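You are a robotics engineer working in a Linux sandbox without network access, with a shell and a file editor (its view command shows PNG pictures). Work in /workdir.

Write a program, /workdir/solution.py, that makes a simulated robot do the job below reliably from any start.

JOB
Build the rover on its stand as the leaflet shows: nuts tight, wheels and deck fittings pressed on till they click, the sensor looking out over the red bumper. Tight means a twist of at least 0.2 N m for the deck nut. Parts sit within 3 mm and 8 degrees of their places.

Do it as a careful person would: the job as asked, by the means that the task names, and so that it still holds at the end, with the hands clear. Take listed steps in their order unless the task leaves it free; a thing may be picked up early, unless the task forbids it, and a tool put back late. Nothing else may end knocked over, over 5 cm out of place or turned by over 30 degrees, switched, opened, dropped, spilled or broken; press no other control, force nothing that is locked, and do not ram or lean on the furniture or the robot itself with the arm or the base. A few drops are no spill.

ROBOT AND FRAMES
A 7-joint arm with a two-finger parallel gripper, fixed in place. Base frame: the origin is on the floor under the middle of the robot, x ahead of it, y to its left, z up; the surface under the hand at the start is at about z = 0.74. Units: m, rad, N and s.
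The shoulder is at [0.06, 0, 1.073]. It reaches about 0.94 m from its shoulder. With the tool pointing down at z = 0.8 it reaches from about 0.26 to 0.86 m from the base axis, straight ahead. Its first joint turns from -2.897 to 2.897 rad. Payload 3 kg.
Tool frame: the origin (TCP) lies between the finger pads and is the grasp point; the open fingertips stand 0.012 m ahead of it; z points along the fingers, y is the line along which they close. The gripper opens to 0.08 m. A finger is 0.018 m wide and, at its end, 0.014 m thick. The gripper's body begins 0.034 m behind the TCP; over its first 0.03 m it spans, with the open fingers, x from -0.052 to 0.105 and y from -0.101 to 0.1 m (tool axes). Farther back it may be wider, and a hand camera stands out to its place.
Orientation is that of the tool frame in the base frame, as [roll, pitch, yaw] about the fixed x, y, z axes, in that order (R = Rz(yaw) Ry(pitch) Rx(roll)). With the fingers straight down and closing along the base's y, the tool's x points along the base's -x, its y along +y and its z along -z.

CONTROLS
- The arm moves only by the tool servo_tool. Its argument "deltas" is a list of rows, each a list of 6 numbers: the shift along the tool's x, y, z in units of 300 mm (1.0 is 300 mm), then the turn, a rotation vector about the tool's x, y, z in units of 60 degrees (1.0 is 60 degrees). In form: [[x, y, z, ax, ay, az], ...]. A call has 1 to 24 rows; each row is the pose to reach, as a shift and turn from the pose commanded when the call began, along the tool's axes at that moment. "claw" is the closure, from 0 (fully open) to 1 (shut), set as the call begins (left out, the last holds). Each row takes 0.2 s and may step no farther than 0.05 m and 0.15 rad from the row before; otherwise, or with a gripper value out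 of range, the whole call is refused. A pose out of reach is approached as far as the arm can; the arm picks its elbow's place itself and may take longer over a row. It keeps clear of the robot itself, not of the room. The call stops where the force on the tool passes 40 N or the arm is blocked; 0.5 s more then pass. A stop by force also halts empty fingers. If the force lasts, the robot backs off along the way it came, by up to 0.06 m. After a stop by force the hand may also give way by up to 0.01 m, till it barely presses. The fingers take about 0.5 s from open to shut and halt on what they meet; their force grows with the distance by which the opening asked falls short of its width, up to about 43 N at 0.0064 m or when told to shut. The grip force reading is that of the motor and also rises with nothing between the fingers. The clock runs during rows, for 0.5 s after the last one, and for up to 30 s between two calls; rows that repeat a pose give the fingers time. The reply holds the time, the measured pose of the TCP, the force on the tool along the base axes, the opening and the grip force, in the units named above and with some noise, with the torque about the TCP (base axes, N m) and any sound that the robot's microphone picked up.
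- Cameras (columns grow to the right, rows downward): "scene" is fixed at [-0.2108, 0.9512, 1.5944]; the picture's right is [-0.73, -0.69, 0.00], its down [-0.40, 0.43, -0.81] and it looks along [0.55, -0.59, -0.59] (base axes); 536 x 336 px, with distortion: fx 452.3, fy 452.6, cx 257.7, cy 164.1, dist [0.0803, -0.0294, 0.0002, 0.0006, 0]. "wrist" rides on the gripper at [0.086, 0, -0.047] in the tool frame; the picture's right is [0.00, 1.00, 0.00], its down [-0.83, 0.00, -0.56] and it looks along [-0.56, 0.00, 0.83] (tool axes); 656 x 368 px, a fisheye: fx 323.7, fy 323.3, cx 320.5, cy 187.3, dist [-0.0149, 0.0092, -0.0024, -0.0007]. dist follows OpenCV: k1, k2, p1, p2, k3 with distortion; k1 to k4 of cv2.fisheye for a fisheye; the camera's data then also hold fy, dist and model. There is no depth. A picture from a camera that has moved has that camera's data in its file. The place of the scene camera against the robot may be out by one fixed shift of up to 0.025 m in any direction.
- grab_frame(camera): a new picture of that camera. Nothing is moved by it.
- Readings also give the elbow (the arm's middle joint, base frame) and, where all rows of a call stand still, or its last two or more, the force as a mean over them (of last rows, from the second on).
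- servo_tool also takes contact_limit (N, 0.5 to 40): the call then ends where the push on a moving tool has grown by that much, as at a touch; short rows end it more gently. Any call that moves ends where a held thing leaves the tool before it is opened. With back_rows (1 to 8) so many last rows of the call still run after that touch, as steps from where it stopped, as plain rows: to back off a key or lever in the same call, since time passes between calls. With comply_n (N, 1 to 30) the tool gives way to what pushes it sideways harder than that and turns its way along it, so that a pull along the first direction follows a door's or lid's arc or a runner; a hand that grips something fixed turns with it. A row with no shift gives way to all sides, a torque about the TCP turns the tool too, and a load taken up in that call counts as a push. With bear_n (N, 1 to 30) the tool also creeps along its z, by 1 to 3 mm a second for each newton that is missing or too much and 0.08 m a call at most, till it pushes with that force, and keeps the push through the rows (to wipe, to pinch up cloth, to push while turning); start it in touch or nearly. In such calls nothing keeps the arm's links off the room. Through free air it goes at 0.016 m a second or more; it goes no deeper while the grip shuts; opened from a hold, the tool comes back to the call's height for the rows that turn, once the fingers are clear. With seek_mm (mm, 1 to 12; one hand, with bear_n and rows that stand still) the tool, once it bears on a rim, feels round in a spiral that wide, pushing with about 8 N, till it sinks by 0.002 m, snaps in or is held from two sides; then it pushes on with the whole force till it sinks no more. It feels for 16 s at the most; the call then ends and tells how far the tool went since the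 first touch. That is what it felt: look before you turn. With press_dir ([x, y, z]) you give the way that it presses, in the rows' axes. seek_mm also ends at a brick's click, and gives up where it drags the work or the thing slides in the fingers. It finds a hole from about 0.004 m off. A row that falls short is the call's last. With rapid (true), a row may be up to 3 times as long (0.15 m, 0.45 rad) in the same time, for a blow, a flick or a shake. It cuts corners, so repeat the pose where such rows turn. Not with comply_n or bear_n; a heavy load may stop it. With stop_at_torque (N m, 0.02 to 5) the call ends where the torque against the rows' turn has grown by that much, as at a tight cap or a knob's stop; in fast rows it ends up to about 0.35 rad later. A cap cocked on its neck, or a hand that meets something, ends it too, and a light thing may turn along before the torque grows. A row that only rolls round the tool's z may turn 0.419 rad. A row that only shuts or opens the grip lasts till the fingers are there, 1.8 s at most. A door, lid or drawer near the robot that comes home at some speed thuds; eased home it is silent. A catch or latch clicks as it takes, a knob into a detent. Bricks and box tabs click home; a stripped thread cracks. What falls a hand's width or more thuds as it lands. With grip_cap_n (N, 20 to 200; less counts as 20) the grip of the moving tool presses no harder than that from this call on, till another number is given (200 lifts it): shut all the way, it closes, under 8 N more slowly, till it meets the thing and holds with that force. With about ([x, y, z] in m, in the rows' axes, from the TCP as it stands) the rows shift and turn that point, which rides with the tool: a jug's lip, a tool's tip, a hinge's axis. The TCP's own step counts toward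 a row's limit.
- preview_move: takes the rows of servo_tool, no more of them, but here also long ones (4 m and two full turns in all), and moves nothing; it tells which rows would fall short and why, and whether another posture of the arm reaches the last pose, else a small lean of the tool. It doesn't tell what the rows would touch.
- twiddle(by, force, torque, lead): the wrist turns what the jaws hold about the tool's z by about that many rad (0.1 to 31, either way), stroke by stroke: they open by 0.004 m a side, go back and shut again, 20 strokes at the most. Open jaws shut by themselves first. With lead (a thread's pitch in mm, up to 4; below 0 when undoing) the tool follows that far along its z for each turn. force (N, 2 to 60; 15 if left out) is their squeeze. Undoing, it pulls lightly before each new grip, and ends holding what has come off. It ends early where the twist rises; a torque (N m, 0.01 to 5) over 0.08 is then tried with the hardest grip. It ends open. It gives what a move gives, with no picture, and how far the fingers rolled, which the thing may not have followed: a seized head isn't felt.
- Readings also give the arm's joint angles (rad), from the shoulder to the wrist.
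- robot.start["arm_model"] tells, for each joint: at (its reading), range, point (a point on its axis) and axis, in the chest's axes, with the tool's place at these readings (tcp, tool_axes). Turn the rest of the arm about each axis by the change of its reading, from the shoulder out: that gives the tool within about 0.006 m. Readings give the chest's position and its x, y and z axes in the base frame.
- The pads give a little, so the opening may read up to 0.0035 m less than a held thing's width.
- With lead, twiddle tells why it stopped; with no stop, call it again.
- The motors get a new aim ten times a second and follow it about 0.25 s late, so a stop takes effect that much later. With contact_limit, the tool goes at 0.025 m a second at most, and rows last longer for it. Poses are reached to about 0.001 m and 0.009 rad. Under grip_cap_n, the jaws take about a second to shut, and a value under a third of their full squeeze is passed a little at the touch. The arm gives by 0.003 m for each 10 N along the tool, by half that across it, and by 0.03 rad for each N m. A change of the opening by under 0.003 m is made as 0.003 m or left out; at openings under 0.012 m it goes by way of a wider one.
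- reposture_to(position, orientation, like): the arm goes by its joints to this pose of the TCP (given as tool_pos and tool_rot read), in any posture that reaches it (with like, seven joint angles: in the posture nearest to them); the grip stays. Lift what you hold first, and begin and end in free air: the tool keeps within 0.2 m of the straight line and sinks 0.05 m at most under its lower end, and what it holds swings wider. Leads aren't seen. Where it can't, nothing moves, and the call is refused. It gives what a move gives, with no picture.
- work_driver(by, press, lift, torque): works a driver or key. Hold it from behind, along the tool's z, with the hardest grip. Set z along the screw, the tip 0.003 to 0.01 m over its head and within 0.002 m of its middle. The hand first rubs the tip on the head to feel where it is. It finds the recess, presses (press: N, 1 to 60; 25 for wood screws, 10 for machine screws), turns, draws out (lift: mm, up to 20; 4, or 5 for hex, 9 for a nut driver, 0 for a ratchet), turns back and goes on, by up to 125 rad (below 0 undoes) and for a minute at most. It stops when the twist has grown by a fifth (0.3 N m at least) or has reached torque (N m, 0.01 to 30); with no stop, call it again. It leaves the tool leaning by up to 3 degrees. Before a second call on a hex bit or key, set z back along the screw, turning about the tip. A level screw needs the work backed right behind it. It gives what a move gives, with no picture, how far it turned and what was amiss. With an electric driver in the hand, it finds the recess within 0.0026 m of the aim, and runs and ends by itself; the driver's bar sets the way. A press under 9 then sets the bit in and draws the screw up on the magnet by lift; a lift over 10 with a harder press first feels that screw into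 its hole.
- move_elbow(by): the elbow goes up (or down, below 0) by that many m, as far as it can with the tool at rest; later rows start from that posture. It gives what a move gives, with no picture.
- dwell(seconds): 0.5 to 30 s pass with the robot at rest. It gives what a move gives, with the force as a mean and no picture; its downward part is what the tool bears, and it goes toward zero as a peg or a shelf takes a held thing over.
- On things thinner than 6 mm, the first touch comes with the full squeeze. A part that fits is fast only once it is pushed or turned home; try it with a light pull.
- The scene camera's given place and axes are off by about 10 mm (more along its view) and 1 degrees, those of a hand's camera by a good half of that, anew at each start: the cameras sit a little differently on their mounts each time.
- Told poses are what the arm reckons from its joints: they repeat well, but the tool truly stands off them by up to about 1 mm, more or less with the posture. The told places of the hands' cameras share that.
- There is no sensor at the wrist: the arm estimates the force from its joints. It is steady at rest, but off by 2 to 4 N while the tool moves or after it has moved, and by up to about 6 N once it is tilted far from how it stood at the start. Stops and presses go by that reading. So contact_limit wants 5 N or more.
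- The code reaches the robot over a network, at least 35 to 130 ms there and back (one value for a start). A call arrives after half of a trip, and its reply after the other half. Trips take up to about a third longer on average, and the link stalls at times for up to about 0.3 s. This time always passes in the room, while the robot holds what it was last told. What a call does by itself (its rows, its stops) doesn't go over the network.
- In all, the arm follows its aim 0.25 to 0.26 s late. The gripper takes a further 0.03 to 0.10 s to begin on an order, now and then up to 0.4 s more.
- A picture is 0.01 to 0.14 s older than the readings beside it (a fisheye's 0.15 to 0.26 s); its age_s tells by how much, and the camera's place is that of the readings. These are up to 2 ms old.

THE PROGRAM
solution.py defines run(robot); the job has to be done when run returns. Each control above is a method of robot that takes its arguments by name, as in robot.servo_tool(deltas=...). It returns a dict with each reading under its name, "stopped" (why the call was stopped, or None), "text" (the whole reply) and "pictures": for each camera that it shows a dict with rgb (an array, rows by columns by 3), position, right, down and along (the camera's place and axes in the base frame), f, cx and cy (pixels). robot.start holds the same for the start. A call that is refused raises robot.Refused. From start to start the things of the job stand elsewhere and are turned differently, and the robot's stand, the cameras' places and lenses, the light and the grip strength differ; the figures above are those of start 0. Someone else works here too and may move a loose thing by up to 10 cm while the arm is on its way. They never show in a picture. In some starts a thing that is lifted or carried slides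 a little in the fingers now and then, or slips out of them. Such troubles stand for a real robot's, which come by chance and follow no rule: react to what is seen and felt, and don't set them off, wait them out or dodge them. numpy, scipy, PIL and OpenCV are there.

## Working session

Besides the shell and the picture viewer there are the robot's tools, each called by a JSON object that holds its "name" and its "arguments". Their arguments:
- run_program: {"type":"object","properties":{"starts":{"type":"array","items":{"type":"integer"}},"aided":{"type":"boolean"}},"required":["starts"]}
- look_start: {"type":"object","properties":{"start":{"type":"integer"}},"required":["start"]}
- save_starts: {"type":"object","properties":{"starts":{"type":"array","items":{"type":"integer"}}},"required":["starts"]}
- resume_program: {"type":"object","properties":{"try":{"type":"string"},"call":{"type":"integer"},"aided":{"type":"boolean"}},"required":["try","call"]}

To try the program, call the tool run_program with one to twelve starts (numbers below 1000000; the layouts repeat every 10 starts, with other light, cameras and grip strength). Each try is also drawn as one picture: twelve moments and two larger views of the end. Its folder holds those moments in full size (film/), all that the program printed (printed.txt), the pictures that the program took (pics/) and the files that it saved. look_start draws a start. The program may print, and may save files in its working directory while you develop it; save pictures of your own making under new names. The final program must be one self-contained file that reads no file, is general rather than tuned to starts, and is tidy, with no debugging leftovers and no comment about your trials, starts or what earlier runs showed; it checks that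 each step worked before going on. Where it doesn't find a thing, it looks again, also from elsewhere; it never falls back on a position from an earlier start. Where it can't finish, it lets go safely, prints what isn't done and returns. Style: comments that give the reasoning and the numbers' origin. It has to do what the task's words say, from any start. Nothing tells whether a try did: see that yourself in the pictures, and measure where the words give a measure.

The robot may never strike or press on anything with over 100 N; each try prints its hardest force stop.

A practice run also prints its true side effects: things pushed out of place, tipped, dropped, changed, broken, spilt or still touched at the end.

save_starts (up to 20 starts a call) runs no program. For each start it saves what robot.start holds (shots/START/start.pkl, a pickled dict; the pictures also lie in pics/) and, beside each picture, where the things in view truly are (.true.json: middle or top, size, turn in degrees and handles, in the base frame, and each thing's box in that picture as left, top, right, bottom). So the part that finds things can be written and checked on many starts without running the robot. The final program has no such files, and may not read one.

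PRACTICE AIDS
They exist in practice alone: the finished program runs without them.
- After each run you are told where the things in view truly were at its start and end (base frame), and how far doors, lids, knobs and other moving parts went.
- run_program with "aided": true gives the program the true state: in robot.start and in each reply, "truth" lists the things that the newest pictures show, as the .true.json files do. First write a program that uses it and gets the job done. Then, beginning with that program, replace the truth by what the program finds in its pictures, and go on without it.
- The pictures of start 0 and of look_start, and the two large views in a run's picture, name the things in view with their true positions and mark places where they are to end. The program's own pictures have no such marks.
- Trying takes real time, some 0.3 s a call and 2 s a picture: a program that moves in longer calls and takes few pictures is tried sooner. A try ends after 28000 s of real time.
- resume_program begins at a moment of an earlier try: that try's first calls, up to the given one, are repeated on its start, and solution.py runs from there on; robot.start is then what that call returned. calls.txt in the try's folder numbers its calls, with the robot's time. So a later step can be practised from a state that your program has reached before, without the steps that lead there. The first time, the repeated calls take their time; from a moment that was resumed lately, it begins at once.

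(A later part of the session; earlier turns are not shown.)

```bash
cd /workdir; grep -E "^\[(79[5-9]|80[0-9]|81[0-9]) " runs/017_start120/log.txt | cut -c1-330; grep -E "^ *(79[5-9]|80[0-9]|81[0-2])\b" runs/017_start120/calls.txt | cut -c1-200
```

```text
[795 t2277 c675] confirm wheel [0.59, 0.47] 0.7759 [-0.57  0.33  0.75] [0.   0.39 0.  ] truth rover wheel off [-0.3  1.   0.5] yaw -119.0 tilt 90
[797 t2283 c675] gripped wheel 0.0551 0.056 [ 0.27 -0.26  0.37] [-0.16 -0.18  0.37] [-1.2 -0.1  2.3] lean 10.0958
[800 t2291 c677] in hand wheel 0.6384 0.6384 1.5575 0.0551 truth rover wheel off [ 1.7 -0.1 -0.5] yaw -1.0 tilt 90
[800 t2291 c677] rover 0.7633 45.9941 [ 0.19 -0.58  0.  ] [-0.   -0.   -0.43] truth rover deck off [-0.6  0.4  0.5] yaw -91.0 tilt 0
[802 t2295 c677]     servo_tool deltas=10 contact_limit=10 F [-2.3, -1.2, 3.9] M [-0.3, -0.13, 0.11] w 0.0551 ['stopped in row 8: TOUCH']
[802 t2295 c677]    short 8.7995 [ 0.12 -0.89 -0.73] [ 0.16  0.28 -0.25]
[802 t2295 c677]    short 8.7995 [ 0.12 -0.89 -0.73] [ 0.16  0.28 -0.25]
[803 t2308 c677]     servo_tool deltas=3 bear_n=25 press_dir=[-0.985  0.002 -0.173] seek_mm=4 F [-2.0, -3.7, 0.8] M [0.07, -0.1, 0.06] w 0.0548 ['the tool went since the first touch: [0.0022, 0.0088, 0.0046]', 'stopped in row 3: it sank and bears again, or is held from two sides; the commanded pose is now the measured one']
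[803 t2308 c677]    short -0.1293 [ 0.96 -1.48 -5.68] [1.03 0.43 0.08]
[804 t2309 c677]     servo_tool deltas=9 contact_limit=18 F [-2.4, -3.8, 2.2] M [0.05, -0.09, 0.11] w 0.0548 ['stopped in row 5: TOUCH']
[804 t2309 c677]    short -0.0324 [ 0.9  -1.77 -5.35] [0.63 0.32 0.05]
[805 t2312 c677]     servo_tool deltas=9 contact_limit=28 F [-3.3, -5.0, 3.2] M [0.03, -0.1, 0.12] w 0.0551 ['stopped in row 8: TOUCH']
[805 t2312 c677]    short -0.6308 [ 0.88 -1.7  -5.23] [0.16 0.49 0.51]
[806 t2314 c677]    short -2.4275 [ 0.76 -1.66 -4.51] [-0.18  0.1   0.4 ]
[810 t2321 c678]     servo_tool deltas=5 claw=1.0 F [-1.4, 1.5, -1.1] M [0.01, 0.04, 0.19] w 0.0 ['stopped in row 5: the force on the tool passed its limit at 40 N (the readings are from after the stop); the commanded pose is now the measured one']
[810 t2321 c678] TROUBLE the arm was stopped on its way
[811 t2322 c678] == CHECKPOINT 811 wheel
[817 t2334 c679] rover 0.9093 578.8742 [ 0.36 -0.84  0.  ] [ 0.   -0.    2.18] truth rover deck off [0.  0.8 0.5] yaw -89.0 tilt 0
[817 t2334 c679] confirm control unit [0.54] 0.9267 [-3.47 -1.83 -0.03] [-0.02 -0.03 -0.06] truth rover wheel off [ 48.  -12.7  -9.3] yaw -79.0 tilt 25
[817 t2334 c679] confirm nut [0.62] 0.8839 [-0.03 -0.36 -0.04] [ 0.   -0.    0.07] truth deck nut off [ 0.5 -0.2  0.5] yaw -37.0 tilt 0
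[817 t2334 c679] confirm wheel [0.0, 0.0] 0.146 [-0.12 -0.4  -0.01] [ 6.78 -1.73 11.36] truth rover wheel off [  3.8 -12.1   2. ] yaw -79.0 tilt 25
[817 t2334 c685] gather wheel [np.float64(0.55), np.float64(0.14)]
[819 t2346 c685] close wheel [0.0713 0.5216 0.7683] 0.1379 []
[819 t2346 c691] askew wheel (np.float64(0.009035723417560138), np.float64(0.2713743810114733), array([0.6798, 0.0423, 0.7611]))
795 2278.2 s grab_frame
796 2281.9 s servo_tool
797 2283.4 s servo_tool
798 2285.1 s servo_tool
799 2290.6 s servo_tool
800 2291.4 s grab_frame
801 2292.6 s servo_tool
802 2294.9 s servo_tool
803 2307.7 s servo_tool
804 2309.4 s servo_tool
805 2311.8 s servo_tool
806 2314.2 s servo_tool
807 2315.1 s servo_tool
808 2317.7 s servo_tool
809 2319.2 s servo_tool
810 2321.2 s servo_tool
811 2322.3 s dwell
812 2325.7 s servo_tool
```

```bash
cd /workdir; for f in runs/01[4-7]_start*/log.txt; do awk -v F=$f '/ FIT /{k=$5" "$6} /seek_mm/{print F, k, prev; print "     ", $0; getline; print "     ", $0} {prev=$0}' $f; done | sed -E 's/servo_tool //; s/; the commanded pose is now the measured one//; s/ +/ /g; s/F \[[^]]*\] M \[[^]]*\]//; s/runs\///; s/\/log.txt//' | cut -c1-260; echo; grep -h -c "in hand wheel" runs/01[4-7]_start*/log.txt | tr '\n' ' '
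```

```text
014_start0 [435 t872 c8] touch 8.2622 [-0. -1.15 -0.8 ] [-0.07 0.06 0.08]
 [436 t876 c8] deltas=2 bear_n=25 seek_mm=3 press_dir=[-1. 0.001 0.002]  w 0.0548 ['the tool went since the first touch: [0.0006, 0.0012, 0.0005]', 'heard: snap', 'stopped in row 2: it sank and bears again, or is held from two sides']
 [436 t876 c8] seek -0.5645 [-0. -1.73 -0.79] [-0.19 1.55 -0.27]
014_start0 [496 t971 c17] touch 15.0981 [-0.3 -0.11 0. ] [-0.03 0.02 0.13]
 [497 t974 c17] deltas=2 bear_n=25 seek_mm=3 press_dir=[ 0. -0. 1.]  w 0.0554 ['the tool went since the first touch: [-0.0003, 0.0001, -0.014]', 'heard: snap', 'stopped in row 2: it sank and bears again, or is held from two sides']
 [497 t974 c17] seek 0.8987 [ 0.23 0.16 -0. ] [0.27 0.14 0.13]
014_start0 [543 t1058 c25] touch 6.8056 [ 0.43 -0.09 0. ] [0.18 0.13 0.07]
 [544 t1062 c25] deltas=2 bear_n=25 seek_mm=3 press_dir=[-0.007 0.003 1. ]  w 0.0148 ['the tool went since the first touch: [0.0, -0.0001, -0.0061]', 'heard: snap', 'stopped in row 2: it sank and bears again, or is held from two sides']
 [544 t1062 c25] seek 0.3057 [ 0.44 -0.08 0. ] [ 0.35 -0.16 0.18]
015_start100 beacon [ [436 t1250 c85] short 5.3074 [-0.23 -0.83 0. ] [0.23 0.09 0.01]
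 [437 t1254 c85] deltas=3 bear_n=25 press_dir=[0.002 0.004 1. ] seek_mm=4  w 0.0151 ['the tool went since the first touch: [0.0002, 0.0001, -0.0064]', 'heard: snap', 'stopped in row 3: it sank and bears again, or is held from two sides']
 [437 t1254 c85] short -1.0924 [-0.33 -0.95 0. ] [ 0.63 -0.14 -0.1 ]
015_start103 motor [0.2755 [105 t227 c39] short 2.718 [-1.07 -0.24 0.01] [-0.03 -1.02 0.17]
 [106 t237 c39] deltas=3 bear_n=12 press_dir=[ 0.024 -0.001 1. ] seek_mm=4  w 0.0181 ['the tool went since the first touch: [-0.0025, -0.0037, -0.0026]', 'stopped in row 3: it sank and bears again, or is held from two sides']
 [106 t237 c39] short 0.1126 [ 3.23 -0.93 -0.02] [ 0.02 1.39 -0.92]
015_start103 motor [0.2738 [135 t294 c45] short 6.8297 [0.86 0.08 0. ] [ 0.33 -0.23 -0.13]
 [136 t301 c45] deltas=3 bear_n=12 press_dir=[0.004 0.006 1. ] seek_mm=4  w 0.0178 ['the tool went since the first touch: [-0.0005, -0.0015, 0.0001]', 'stopped in row 3: it sank and bears again, or is held from two sides']
 [136 t301 c45] short 7.0279 [-0.57 0.76 -0. ] [1.18 0.75 0.6 ]
015_start103 nut [0.6698 [232 t492 c60] short 12.0252 [-0.29 -0.18 0. ] [-0.03 0.36 -0.11]
 [233 t495 c60] deltas=3 bear_n=12 press_dir=[-0.004 -0.001 1. ] seek_mm=4  w 0.0246 ['the tool went since the first touch: [-0.0005, -0.0012, -0.006]', 'stopped in row 3: it sank and bears again, or is held from two sides']
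 [233 t495 c60] short 5.9239 [ 0.52 0.57 -0. ] [ 0.26 -0.33 -0.11]
015_start103 beacon [0.2063 [412 t1132 c96] short 8.2202 [-0.28 0.7 -0. ] [-0.03 0.09 0.23]
 [413 t1135 c96] deltas=3 bear_n=25 press_dir=[-0.004 -0.001 1. ] seek_mm=4  w 0.0151 ['the tool went since the first touch: [-0.0003, -0.0004, -0.0081]', 'heard: snap', 'stopped in row 3: it sank and bears again, or is held from two sides']
 [413 t1135 c96] short -0.3803 [0.08 0.89 0. ] [ 0.27 -0.49 -0.06]
015_start103 beacon [0.5264 [453 t1208 c102] short 7.9268 [0.49 0.58 0. ] [0.09 0.03 0.09]
 [454 t1211 c102] deltas=3 bear_n=25 press_dir=[-0.005 0.002 1. ] seek_mm=4  w 0.0146 ['the tool went since the first touch: [-0.0007, -0.0003, -0.0073]', 'heard: snap', 'stopped in row 3: it sank and bears again, or is held from two sides']
 [454 t1211 c102] short 0.2263 [0.06 0.99 0. ] [0.56 0.15 0.08]
015_start103 sensor [0.5241 [510 t1327 c114] short 8.1366 [-0.33 -0.05 0. ] [ 0.21 0.07 -0.23]
 [511 t1330 c114] deltas=3 bear_n=25 press_dir=[0.003 0.004 1. ] seek_mm=4  w 0.0454 ['the tool went since the first touch: [-0.0005, -0.0009, -0.0076]', 'heard: snap', 'stopped in row 3: it sank and bears again, or is held from two sides']
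 [511 t1330 c114] short 0.435 [-1.59 -0.06 0.01] [-0.09 0.07 -0.17]
015_start105 power pack [82 t185 c46] short 3.7659 [-0.31 0.95 0. ] [-0.04 -0.6 0.08]
 [83 t194 c46] deltas=3 bear_n=12 press_dir=[ 0.011 -0.001 1. ] seek_mm=4  w 0.0333 ['the tool went since the first touch: [-0.0005, -0.0027, -0.0038]', 'stopped in row 3: it sank and bears again, or is held from two sides']
 [83 t194 c46] short -0.0305 [ 1.95 -1.18 -0. ] [-0.17 5.7 0.38]
015_start105 motor [0.0472 [127 t277 c49] short 2.6024 [ 0.46 0.01 -0. ] [-0.14 0.95 -0.2 ]
 [128 t286 c49] deltas=3 bear_n=12 press_dir=[-0.016 -0.002 1. ] seek_mm=4  w 0.0181 ['the tool went since the first touch: [-0.0015, -0.0025, -0.0021]', 'stopped in row 3: it sank and bears again, or is held from two sides']
 [128 t286 c49] short 0.505 [-2.01 0.94 0. ] [ 0.38 -2.21 -0.54]
015_start105 beacon [0.563 [381 t1224 c87] short 6.6451 [-0.49 0.22 0. ] [-0.05 0.12 -0.02]
 [382 t1229 c87] deltas=3 bear_n=25 press_dir=[-0.001 -0.001 1. ] seek_mm=4  w 0.0149 ['the tool went since the first touch: [-0.0004, -0.0003, -0.0064]', 'heard: snap', 'stopped in row 3: it sank and bears again, or is held from two sides']
 [382 t1229 c87] short -0.2547 [-0.56 0.76 0. ] [ 0.29 -0.05 -0.02]
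015_start105 beacon [0.4652 [408 t1275 c91] short 8.5321 [-0.16 0.2 -0. ] [-0.25 -0.09 -0.07]
 [409 t1285 c91] deltas=3 bear_n=25 press_dir=[ 0.001 -0.004 1. ] seek_mm=4  w 0.0153 ['the tool went since the first touch: [0.001, -0.001, -0.0081]', 'heard: snap', 'stopped in row 3: it sank and bears again, or is held from two sides']
 [409 t1285 c91] short -1.7669 [1.05 0.15 0. ] [ 0.22 0.66 -0.19]
015_start107 nut [0.698 [193 t374 c55] short 12.9372 [-0.92 0.05 -0.01] [ 0.11 -0.28 0.2 ]
 [194 t379 c55] deltas=3 bear_n=12 press_dir=[-0.005 0. 1. ] seek_mm=4  w 0.0252 ['the tool went since the first touch: [0.0, 0.0025, -0.0073]', 'stopped in row 3: it sank and bears again, or is held from two sides']
 [194 t379 c55] short 5.5424 [-3.34 0.14 -0.03] [ 0. 0. -0.14]
015_start107 nut [0.2775 [234 t636 c67] short 11.6289 [-0.28 -0.01 -0. ] [ 0.23 -0.17 0.41]
 [235 t641 c67] deltas=3 bear_n=12 press_dir=[-0.01 0.004 1. ] seek_mm=4  w 0.0247 ['the tool went since the first touch: [-0.0014, 0.0029, -0.0072]', 'stopped in row 3: it sank and bears again, or is held from two sides']
 [235 t641 c67] short 4.4328 [-3.63 0.6 -0.05] [ 0.12 -0.29 0.18]
015_start107 beacon [0.2666 [445 t1188 c121] short 7.9355 [-0.34 -0.14 -0.01] [ 0.23 0.02 -0.45]
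 [446 t1199 c121] deltas=3 bear_n=25 press_dir=[-0.042 0.004 0.999] seek_mm=4  w 0.0153 ['the tool went since the first touch: [-0.0017, 0.0013, -0.0061]', 'heard: snap', 'stopped in row 3: it sank and bears again, or is held from two sides']
 [446 t1199 c121] short -0.4649 [-2.53 0.03 -0.11] [ 0.38 -0.1 0.18]
015_start107 sensor [0.5324 [483 t1269 c126] short 7.0916 [ 0.32 0.5 -0. ] [-0.2 0.21 0.28]
 [484 t1276 c126] deltas=3 bear_n=25 press_dir=[-0.003 -0.003 1. ] seek_mm=4  w 0.0456 ['the tool went since the first touch: [-0.0037, -0.0038, -0.0089]', 'heard: snap', 'stopped in row 3: it sank and bears again, or is held from two sides']
 [484 t1276 c126] short -1.8239 [-4.75 0.22 0. ] [-0.08 0.09 0.17]
015_start109 motor [0.3396 [129 t266 c46] short 5.2202 [ 0.17 -0.19 -0. ] [-0.22 0.24 -0.14]
 [130 t269 c46] deltas=3 bear_n=12 press_dir=[-0.001 -0.004 1. ] seek_mm=4  w 0.0184 ['the tool went since the first touch: [0.0019, 0.0002, -0.0058]', 'stopped in row 3: it sank and bears again, or is held from two sides']
 [130 t269 c46] short -0.682 [-1.24 -1.17 0. ] [-0.33 -1.54 -0.03]
015_start109 beacon [0.2547 [467 t1330 c230] short 6.2763 [ 0.18 -0.58 -0. ] [ 0.25 -0.22 0.33]
 [468 t1338 c230] deltas=3 bear_n=25 press_dir=[0.006 0.004 1. ] seek_mm=4  w 0.0148 ['the tool went since the first touch: [-0.0006, -0.0015, -0.0061]', 'heard: snap', 'stopped in row 3: it sank and bears again, or is held from two sides']
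 [468 t1338 c230] short -0.2221 [ 1.35 0.13 -0. ] [ 0.93 -0.33 0.22]
015_start109 beacon [0.4974 [525 t1456 c244] short 6.3632 [-0.11 -0.42 -0. ] [-0.05 0.12 0.05]
 [526 t1460 c244] deltas=3 bear_n=25 press_dir=[-0.004 -0.001 1. ] seek_mm=4  w 0.0148 ['the tool went since the first touch: [-0.0002, -0.0002, -0.006]', 'heard: snap', 'stopped in row 3: it sank and bears again, or is held from two sides']
 [526 t1460 c244] short -0.1363 [ 0.18 -0.13 0. ] [-0.05 -0.34 0.17]
016_start111 power pack [57 t155 c62] short 5.3546 [-1. -0.23 0. ] [ 0.09 -0.21 0.08]
 [58 t158 c62] deltas=3 bear_n=12 press_dir=[0.005 0.002 1. ] seek_mm=4  w 0.0334 ['the tool went since the first touch: [-0.0013, 0.0002, -0.0055]', 'stopped in row 3: it sank and bears again, or is held from two sides']
 [58 t158 c62] short -0.3454 [-0.15 1.04 0. ] [ 0.09 0.48 -0.15]
016_start111 control unit [335 t1039 c139] short 13.9826 [ 0.62 -0.18 -0. ] [-0.09 -0.19 0.17]
 [336 t1046 c139] deltas=3 bear_n=25 press_dir=[ 0.007 -0.002 1. ] seek_mm=4  w 0.0554 ['the tool went since the first touch: [-0.0011, -0.0013, -0.001]', 'heard: snap', 'stopped in row 3: it sank and bears again, or is held from two sides']
 [336 t1046 c139] short 0.1826 [ 2.25 -0.27 -0.01] [ 0.09 0.04 -0.17]
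016_start111 beacon [ [365 t1102 c148] short 6.5519 [ 0.31 -0.27 0. ] [ 0.21 -0.04 -0.09]
 [366 t1105 c148] deltas=3 bear_n=25 press_dir=[-0. 0.004 1. ] seek_mm=4  w 0.0149 ['the tool went since the first touch: [-0.0003, 0.0001, -0.006]', 'heard: snap', 'stopped in row 3: it sank and bears again, or is held from two sides']
 [366 t1105 c148] short 0.6519 [0.24 0.51 0. ] [ 0.61 -0.45 -0.15]
016_start111 beacon [0.4629 [406 t1189 c165] short 5.5523 [0.47 0.3 0. ] [-0.09 -0.04 -0.16]
 [407 t1194 c165] deltas=3 bear_n=25 press_dir=[-0. -0.002 1. ] seek_mm=4  w 0.0151 ['the tool went since the first touch: [-0.0004, 0.0, -0.0052]', 'heard: snap', 'stopped in row 3: it sank and bears again, or is held from two sides']
 [407 t1194 c165] short 0.1523 [0.4 0.79 0. ] [ 0.21 -0.56 -0.16]
016_start111 sensor [ [446 t1275 c174] short 8.0371 [ 0.09 -0.12 0. ] [-0.09 0.19 -0.27]
 [447 t1279 c174] deltas=3 bear_n=25 press_dir=[-0.007 -0.002 1. ] seek_mm=4  w 0.0454 ['the tool went since the first touch: [-0.0007, 0.0011, -0.0077]', 'heard: snap', 'stopped in row 3: it sank and bears again, or is held from two sides']
 [447 t1279 c174] short 0.3371 [-0.41 0.94 -0. ] [ 0.09 0.02 -0.15]
016_start112 motor [0.1774 [107 t247 c59] short 3.1078 [ 1.02 -0.36 0. ] [-0.09 -0.23 -0.34]
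 [108 t257 c59] deltas=3 bear_n=12 press_dir=[ 0.003 -0.002 1. ] seek_mm=4  w 0.0184 ['the tool went since the first touch: [-0.0016, -0.001, -0.0039]', 'stopped in row 3: it sank and bears again, or is held from two sides']
 [108 t257 c59] short -0.7922 [-0.4 -0.77 -0. ] [-0.07 6.48 -0.33]
016_start112 wheel [0.5965 [230 t797 c91] short 5.3682 [-0. -1.83 -0.69] [ 0.32 -0.19 0.42]
 [231 t800 c91] deltas=3 bear_n=25 press_dir=[-1. 0.007 0.005] seek_mm=4  w 0.0547 ['the tool went since the first touch: [-0.0047, 0.0078, 0.0005]', 'heard: snap', 'stopped in row 3: it sank and bears again, or is held from two sides']
 [231 t800 c91] short -3.3994 [-0. -3.72 -0.69] [ 0.04 1.29 -1.88]
016_start112 wheel [0.0767 [245 t828 c94] short 5.4749 [-0. -0.45 -0.17] [ 0.2 -0.21 -0.41]
 [246 t831 c94] deltas=3 bear_n=25 press_dir=[ 1. 0.006 -0.004] seek_mm=4  w 0.0547 ['the tool went since the first touch: [0.0008, -0.0007, 0.0006]', 'heard: snap', 'stopped in row 3: it sank and bears again, or is held from two sides']
 [246 t831 c94] short -2.5869 [-0. -0.53 -0.37] [ 0.19 -1.3 -1.55]
016_start112 beacon [0.5132 [387 t1142 c148] short 5.5877 [ 0.12 -0.58 0. ] [ 0.03 -0.04 0.4 ]
 [388 t1150 c148] deltas=3 bear_n=25 press_dir=[-0.005 0.001 1. ] seek_mm=4  w 0.015 ['the tool went since the first touch: [0.0009, -0.0008, -0.0049]', 'heard: snap', 'stopped in row 3: it sank and bears again, or is held from two sides']
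 [388 t1150 c148] short 0.3877 [ 1.08 -1.08 0.01] [ 0.38 -0.44 0.29]
016_start114 wheel [0.7261 [262 t882 c102] short 6.0363 [-0. 0.46 -0.47] [ 0.03 0.21 -0.09]
 [263 t885 c102] deltas=3 bear_n=25 press_dir=[-1. -0.001 0. ] seek_mm=4  w 0.055 ['the tool went since the first touch: [-0.003, -0.0004, 0.0006]', 'heard: snap', 'stopped in row 3: it sank and bears again, or is held from two sides']
 [263 t885 c102] short -2.391 [-0. 3.04 -0.67] [-0.17 1.41 2.21]
016_start114 beacon [0.5241 [357 t1069 c127] short 6.7819 [0.51 0.11 0. ] [ 0.09 -0.03 0.25]
 [358 t1073 c127] deltas=3 bear_n=25 press_dir=[-0.003 0.002 1. ] seek_mm=4  w 0.015 ['the tool went since the first touch: [-0.0004, 0.0, -0.006]', 'heard: snap', 'stopped in row 3: it sank and bears again, or is held from two sides']
 [358 t1073 c127] short 0.1819 [0.36 0.11 0. ] [0.49 0.03 0.13]
016_start114 beacon [0.5558 [383 t1122 c131] short 8.2394 [-0.07 0.45 0. ] [0.09 0.04 0.17]
 [384 t1125 c131] deltas=3 bear_n=25 press_dir=[0.002 0.002 1. ] seek_mm=4  w 0.015 ['the tool went since the first touch: [-0.0005, -0.0002, -0.0076]', 'heard: snap', 'stopped in row 3: it sank and bears again, or is held from two sides']
 [384 t1125 c131] short -0.0606 [ 0.3 0.96 -0. ] [ 0.49 -0.08 0.06]
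016_start114 sensor [0.4406 [409 t1177 c139] short 8.9475 [0.4 0. 0. ] [-0.03 0.24 0.03]
 [410 t1180 c139] deltas=3 bear_n=25 press_dir=[-0.007 -0.001 1. ] seek_mm=4  w 0.0454 ['the tool went since the first touch: [-0.0014, -0.0014, -0.0086]', 'heard: snap', 'stopped in row 3: it sank and bears again, or is held from two sides']
 [410 t1180 c139] short 0.0475 [-1.58 -0.15 -0. ] [-0.44 0.13 0.15]
016_start116 motor [0.213 [65 t164 c72] short 2.791 [-1.23 -0.27 -0. ] [-0.49 -0.95 -0.2 ]
 [66 t174 c72] deltas=3 bear_n=12 press_dir=[ 0.014 -0.009 1. ] seek_mm=4  w 0.018 ['the tool went since the first touch: [-0.0029, -0.0003, -0.0023]', 'stopped in row 3: it sank and bears again, or is held from two sides']
 [66 t174 c72] short 0.391 [1.1 1.65 0. ] [0.02 1.86 0.2 ]
016_start116 control unit [344 t1121 c157] short 14.372 [-0.38 -0.17 -0. ] [-0.21 -0.23 -0.02]
 [345 t1124 c157] deltas=3 bear_n=25 press_dir=[ 0.004 -0.004 1. ] seek_mm=4  w 0.0556 ['the tool went since the first touch: [-0.0004, 0.0004, -0.014]', 'heard: snap', 'stopped in row 3: it sank and bears again, or is held from two sides']
 [345 t1124 c157] short 0.172 [-0.29 0.47 -0. ] [ 0.09 -0. -0.14]
016_start118 beacon [0.4169 [353 t1050 c162] short 6.1759 [ 0.95 -0.09 0.01] [ 0.09 -0.31 -0.1 ]
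 [354 t1055 c162] deltas=3 bear_n=25 press_dir=[-0. 0.002 1. ] seek_mm=4  w 0.0152 ['the tool went since the first touch: [-0.0005, 0.0002, -0.0058]', 'heard: snap', 'stopped in row 3: it sank and bears again, or is held from two sides']
 [354 t1055 c162] short 0.1759 [0.24 0.33 0. ] [ 0.38 -0.02 -0.16]
016_start118 beacon [0.4184 [392 t1135 c174] short 6.7784 [-0.09 0.23 0. ] [ 0.09 0.27 -0.11]
 [393 t1139 c174] deltas=3 bear_n=25 press_dir=[-0.003 0.002 1. ] seek_mm=4  w 0.0148 ['the tool went since the first touch: [-0.0002, -0.0004, -0.0061]', 'heard: snap', 'stopped in row 3: it sank and bears again, or is held from two sides']
 [393 t1139 c174] short 0.0785 [ 0.59 0.4 -0. ] [ 0.49 -0.08 0.01]
016_start118 sensor [0.4493 [417 t1186 c180] short 8.111 [-0.72 0.21 -0. ] [-0.09 -0. 0.4 ]
 [418 t1188 c180] deltas=3 bear_n=25 press_dir=[-0.002 -0.002 1. ] seek_mm=4  w 0.0452 ['the tool went since the first touch: [-0.0006, -0.0004, -0.0078]', 'heard: snap', 'stopped in row 3: it sank and bears again, or is held from two sides']
 [418 t1188 c180] short -0.0889 [ 0.27 -0.08 0. ] [ 0.43 -0. 0.17]
017_start120 motor [0.4528 [129 t324 c92] short 5.6247 [0.59 0.37 0. ] [0.09 0.21 0.26]
 [130 t328 c92] deltas=3 bear_n=12 press_dir=[-0.007 0.002 1. ] seek_mm=4  w 0.0613 ['the tool went since the first touch: [-0.0004, -0.0018, -0.0058]', 'stopped in row 3: it sank and bears again, or is held from two sides']
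 [130 t328 c92] short 0.2247 [-1.01 -0.12 -0. ] [ 0.09 -0.59 0.54]
017_start120 wheel [0.423 [802 t2295 c677] short 8.7995 [ 0.12 -0.89 -0.73] [ 0.16 0.28 -0.25]
 [803 t2308 c677] deltas=3 bear_n=25 press_dir=[-0.985 0.002 -0.173] seek_mm=4  w 0.0548 ['the tool went since the first touch: [0.0022, 0.0088, 0.0046]', 'stopped in row 3: it sank and bears again, or is held from two sides']
 [803 t2308 c677] short -0.1293 [ 0.96 -1.48 -5.68] [1.03 0.43 0.08]
017_start123 wheel [0.5198 [475 t1303 c354] short 6.8922 [-0.03 -0.7 -0.94] [0.19 0.23 0.15]
 [476 t1308 c354] deltas=3 bear_n=25 press_dir=[-1. 0.007 0.026] seek_mm=4  w 0.0548 ['the tool went since the first touch: [-0.0048, 0.0092, 0.0002]', 'heard: snap', 'stopped in row 3: it sank and bears again, or is held from two sides']
 [476 t1308 c354] short -3.1893 [-0.06 -3.6 -1.61] [ 0.45 1.86 -1.32]
017_start123 wheel [0.4268 [547 t1482 c404] short 7.8917 [ 0. 0.68 -0.52] [-0.01 0.06 0.05]
 [548 t1487 c404] deltas=3 bear_n=25 press_dir=[-1. 0.001 -0.002] seek_mm=4  w 0.0554 ['the tool went since the first touch: [-0.0067, 0.0082, -0.0005]', 'heard: snap', 'stopped in row 3: it sank and bears again, or is held from two sides']
 [548 t1487 c404] short -2.6454 [-0. -0.13 -0.1 ] [-0.08 1.2 0.99]
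017_start125 motor [0.2404 [173 t401 c118] short 5.7346 [ 0.69 -0.63 -0. ] [ 0.38 0.18 -0.11]
 [174 t404 c118] deltas=3 bear_n=12 press_dir=[-0.002 0.007 1. ] seek_mm=4  w 0.0181 ['the tool went since the first touch: [0.0002, -0.0015, -0.0058]', 'stopped in row 3: it sank and bears again, or is held from two sides']
 [174 t404 c118] short -0.0654 [ 0.06 0.43 -0. ] [-1.01 1.15 0.24]
017_start125 spacer [0.241 [249 t573 c164] short 16.0699 [-0.62 -0.08 0. ] [-0.43 -0.4 0.06]
 [250 t579 c164] deltas=3 bear_n=12 press_dir=[ 0.009 -0.008 1. ] seek_mm=4  w 0.0139 ['the tool went since the first touch: [0.0001, -0.0028, 0.0]', 'stopped in row 3: it sank and bears again, or is held from two sides']
 [250 t579 c164] short 16.0699 [ 1.42 -1.86 -0. ] [-0.67 -0.52 -0.17]
017_start125 nut [0.5794 [370 t866 c250] short 14.4674 [-0.61 -1.2 0. ] [ 0.21 0.17 -0.25]
 [371 t873 c250] deltas=3 bear_n=12 press_dir=[-0.001 0.004 1. ] seek_mm=4  w 0.0246 ['the tool went since the first touch: [0.0011, -0.0003, -0.0081]', 'stopped in row 3: it sank and bears again, or is held from two sides']
 [371 t873 c250] short 6.2674 [ 0.65 -1.12 -0. ] [ 0.21 -0.46 -0.08]
017_start125 control unit [575 t1423 c316] short 14.1367 [-0.33 -0.23 -0.02] [0.09 0.03 0.07]
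 [576 t1431 c316] deltas=3 bear_n=25 press_dir=[0. 0.002 0.999] seek_mm=4  w 0.0556 ['the tool went since the first touch: [0.0001, -0.0007, 0.0001]', 'stopped in row 3: it sank and bears again, or is held from two sides']
 [576 t1431 c316] short 1.547 [-0.19 -0.78 -0. ] [ 0.03 0.03 -0.68]
017_start127 wheel [0.6543 [423 t1252 c214] short 7.2057 [-0. -1.14 -0.15] [0.03 0.25 0.25]
 [424 t1255 c214] deltas=3 bear_n=25 press_dir=[-1. 0.004 -0.003] seek_mm=4  w 0.0549 ['the tool went since the first touch: [-0.0003, 0.0012, 0.0002]', 'heard: snap', 'stopped in row 3: it sank and bears again, or is held from two sides']
 [424 t1255 c214] short -1.0808 [-0. -1.57 -0.65] [-0.03 1.45 0.54]
017_start127 wheel [0.5786 [439 t1288 c219] short 6.7745 [ 0.15 -1.07 0.15] [ 0.28 -0.12 0.29]
 [440 t1291 c219] deltas=3 bear_n=25 press_dir=[-0.703 0.007 0.711] seek_mm=4  w 0.0551 ['the tool went since the first touch: [0.0005, 0.003, -0.0001]', 'heard: snap', 'stopped in row 3: it sank and bears again, or is held from two sides']
 [440 t1291 c219] short -1.0061 [-0.29 -3.38 -0.29] [-0.97 1.1 -0.82]
017_start129 motor [0.2899 [108 t279 c97] short 3.5696 [ 0.56 -0.73 -0. ] [-0.03 -0.12 0.31]
 [109 t287 c97] deltas=3 bear_n=12 press_dir=[ 0.005 -0.001 1. ] seek_mm=4  w 0.0181 ['the tool went since the first touch: [-0.0001, -0.0033, -0.0033]', 'stopped in row 3: it sank and bears again, or is held from two sides']
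 [109 t287 c97] short 0.1696 [ 3.33 -3.19 -0.01] [-0.72 -0.12 -0.15]
017_start129 motor [0.3062 [478 t1181 c333] short 2.3003 [0.88 0.13 0. ] [-0.09 -0.51 -0.15]
 [479 t1190 c333] deltas=3 bear_n=12 press_dir=[ 0.005 -0.002 1. ] seek_mm=4  w 0.0181 ['the tool went since the first touch: [-0.0005, 0.0029, -0.0025]', 'stopped in row 3: it sank and bears again, or is held from two sides']
 [479 t1190 c333] short -0.0997 [ 2.45 -2.41 0.01] [-0.88 2.01 -0.82]
017_start129 deck [0.6206 [695 t1774 c551] short 7.627 [ 0.18 -0.58 -0. ] [ 0.89 -0.33 -0.12]
 [696 t1783 c551] deltas=3 bear_n=12 press_dir=[0.007 0.016 1. ] seek_mm=4  w 0.0237 ['the tool went since the first touch: [0.0002, 0.0011, -0.0039]', 'stopped in row 3: it sank and bears again, or is held from two sides']
 [696 t1783 c551] short 3.727 [-0.72 -1.66 0. ] [-1.47 1.1 0.06]
017_start129 control unit [872 t2314 c607] short 18.623 [-0.18 -1.45 -0. ] [0.32 0.05 0.29]
 [873 t2318 c607] deltas=3 bear_n=25 press_dir=[-0.002 0.006 1. ] seek_mm=4  w 0.0556 ['the tool went since the first touch: [-0.0007, -0.0017, -0.0149]', 'heard: snap', 'stopped in row 3: it sank and bears again, or is held from two sides']
 [873 t2318 c607] short 3.523 [ 1.38 -1.68 0. ] [-0.47 -2.24 1.14]
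017_start129 beacon [0.5859 [1007 t2602 c663] short 4.7144 [ 0.46 -0.45 0. ] [-0.02 -0.07 0.29]
 [1008 t2606 c663] deltas=3 bear_n=25 press_dir=[-0.004 -0. 1. ] seek_mm=4  w 0.015 ['the tool went since the first touch: [-0.0007, -0.0004, -0.0058]', 'heard: snap', 'stopped in row 3: it sank and bears again, or is held from two sides']
 [1008 t2606 c663] short -1.3856 [ 1.23 -0.22 0.01] [ 0.21 -0.99 0.35]
017_start129 beacon [0.5464 [1045 t2686 c676] short 4.4168 [-0.1 0.14 -0. ] [ 0.02 0.16 -0.26]
 [1046 t2690 c676] deltas=3 bear_n=25 press_dir=[-0.007 0. 1. ] seek_mm=4  w 0.0151 ['the tool went since the first touch: [-0.0003, -0.0002, -0.0059]', 'heard: snap', 'stopped in row 3: it sank and bears again, or is held from two sides']
 [1046 t2690 c676] short -1.7832 [0.18 0.75 0. ] [ 0.89 -0.53 0.14]
017_start129 sensor [0.2728 [1116 t2833 c699] short 6.5782 [ 0.4 0.94 -0. ] [-0.38 0.14 0. ]
 [1117 t2838 c699] deltas=3 bear_n=25 press_dir=[-0.002 -0.007 1. ] seek_mm=4  w 0.0454 ['the tool went since the first touch: [-0.0002, -0.0032, -0.0086]', 'heard: snap', 'stopped in row 3: it sank and bears again, or is held from two sides']
 [1117 t2838 c699] short -1.9218 [ 2.74 -1.24 -0. ] [-0.21 -1.75 -0.29]

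0 4 5 5 5 5 4 4 4 4 4 4 4 4 4 3 
```

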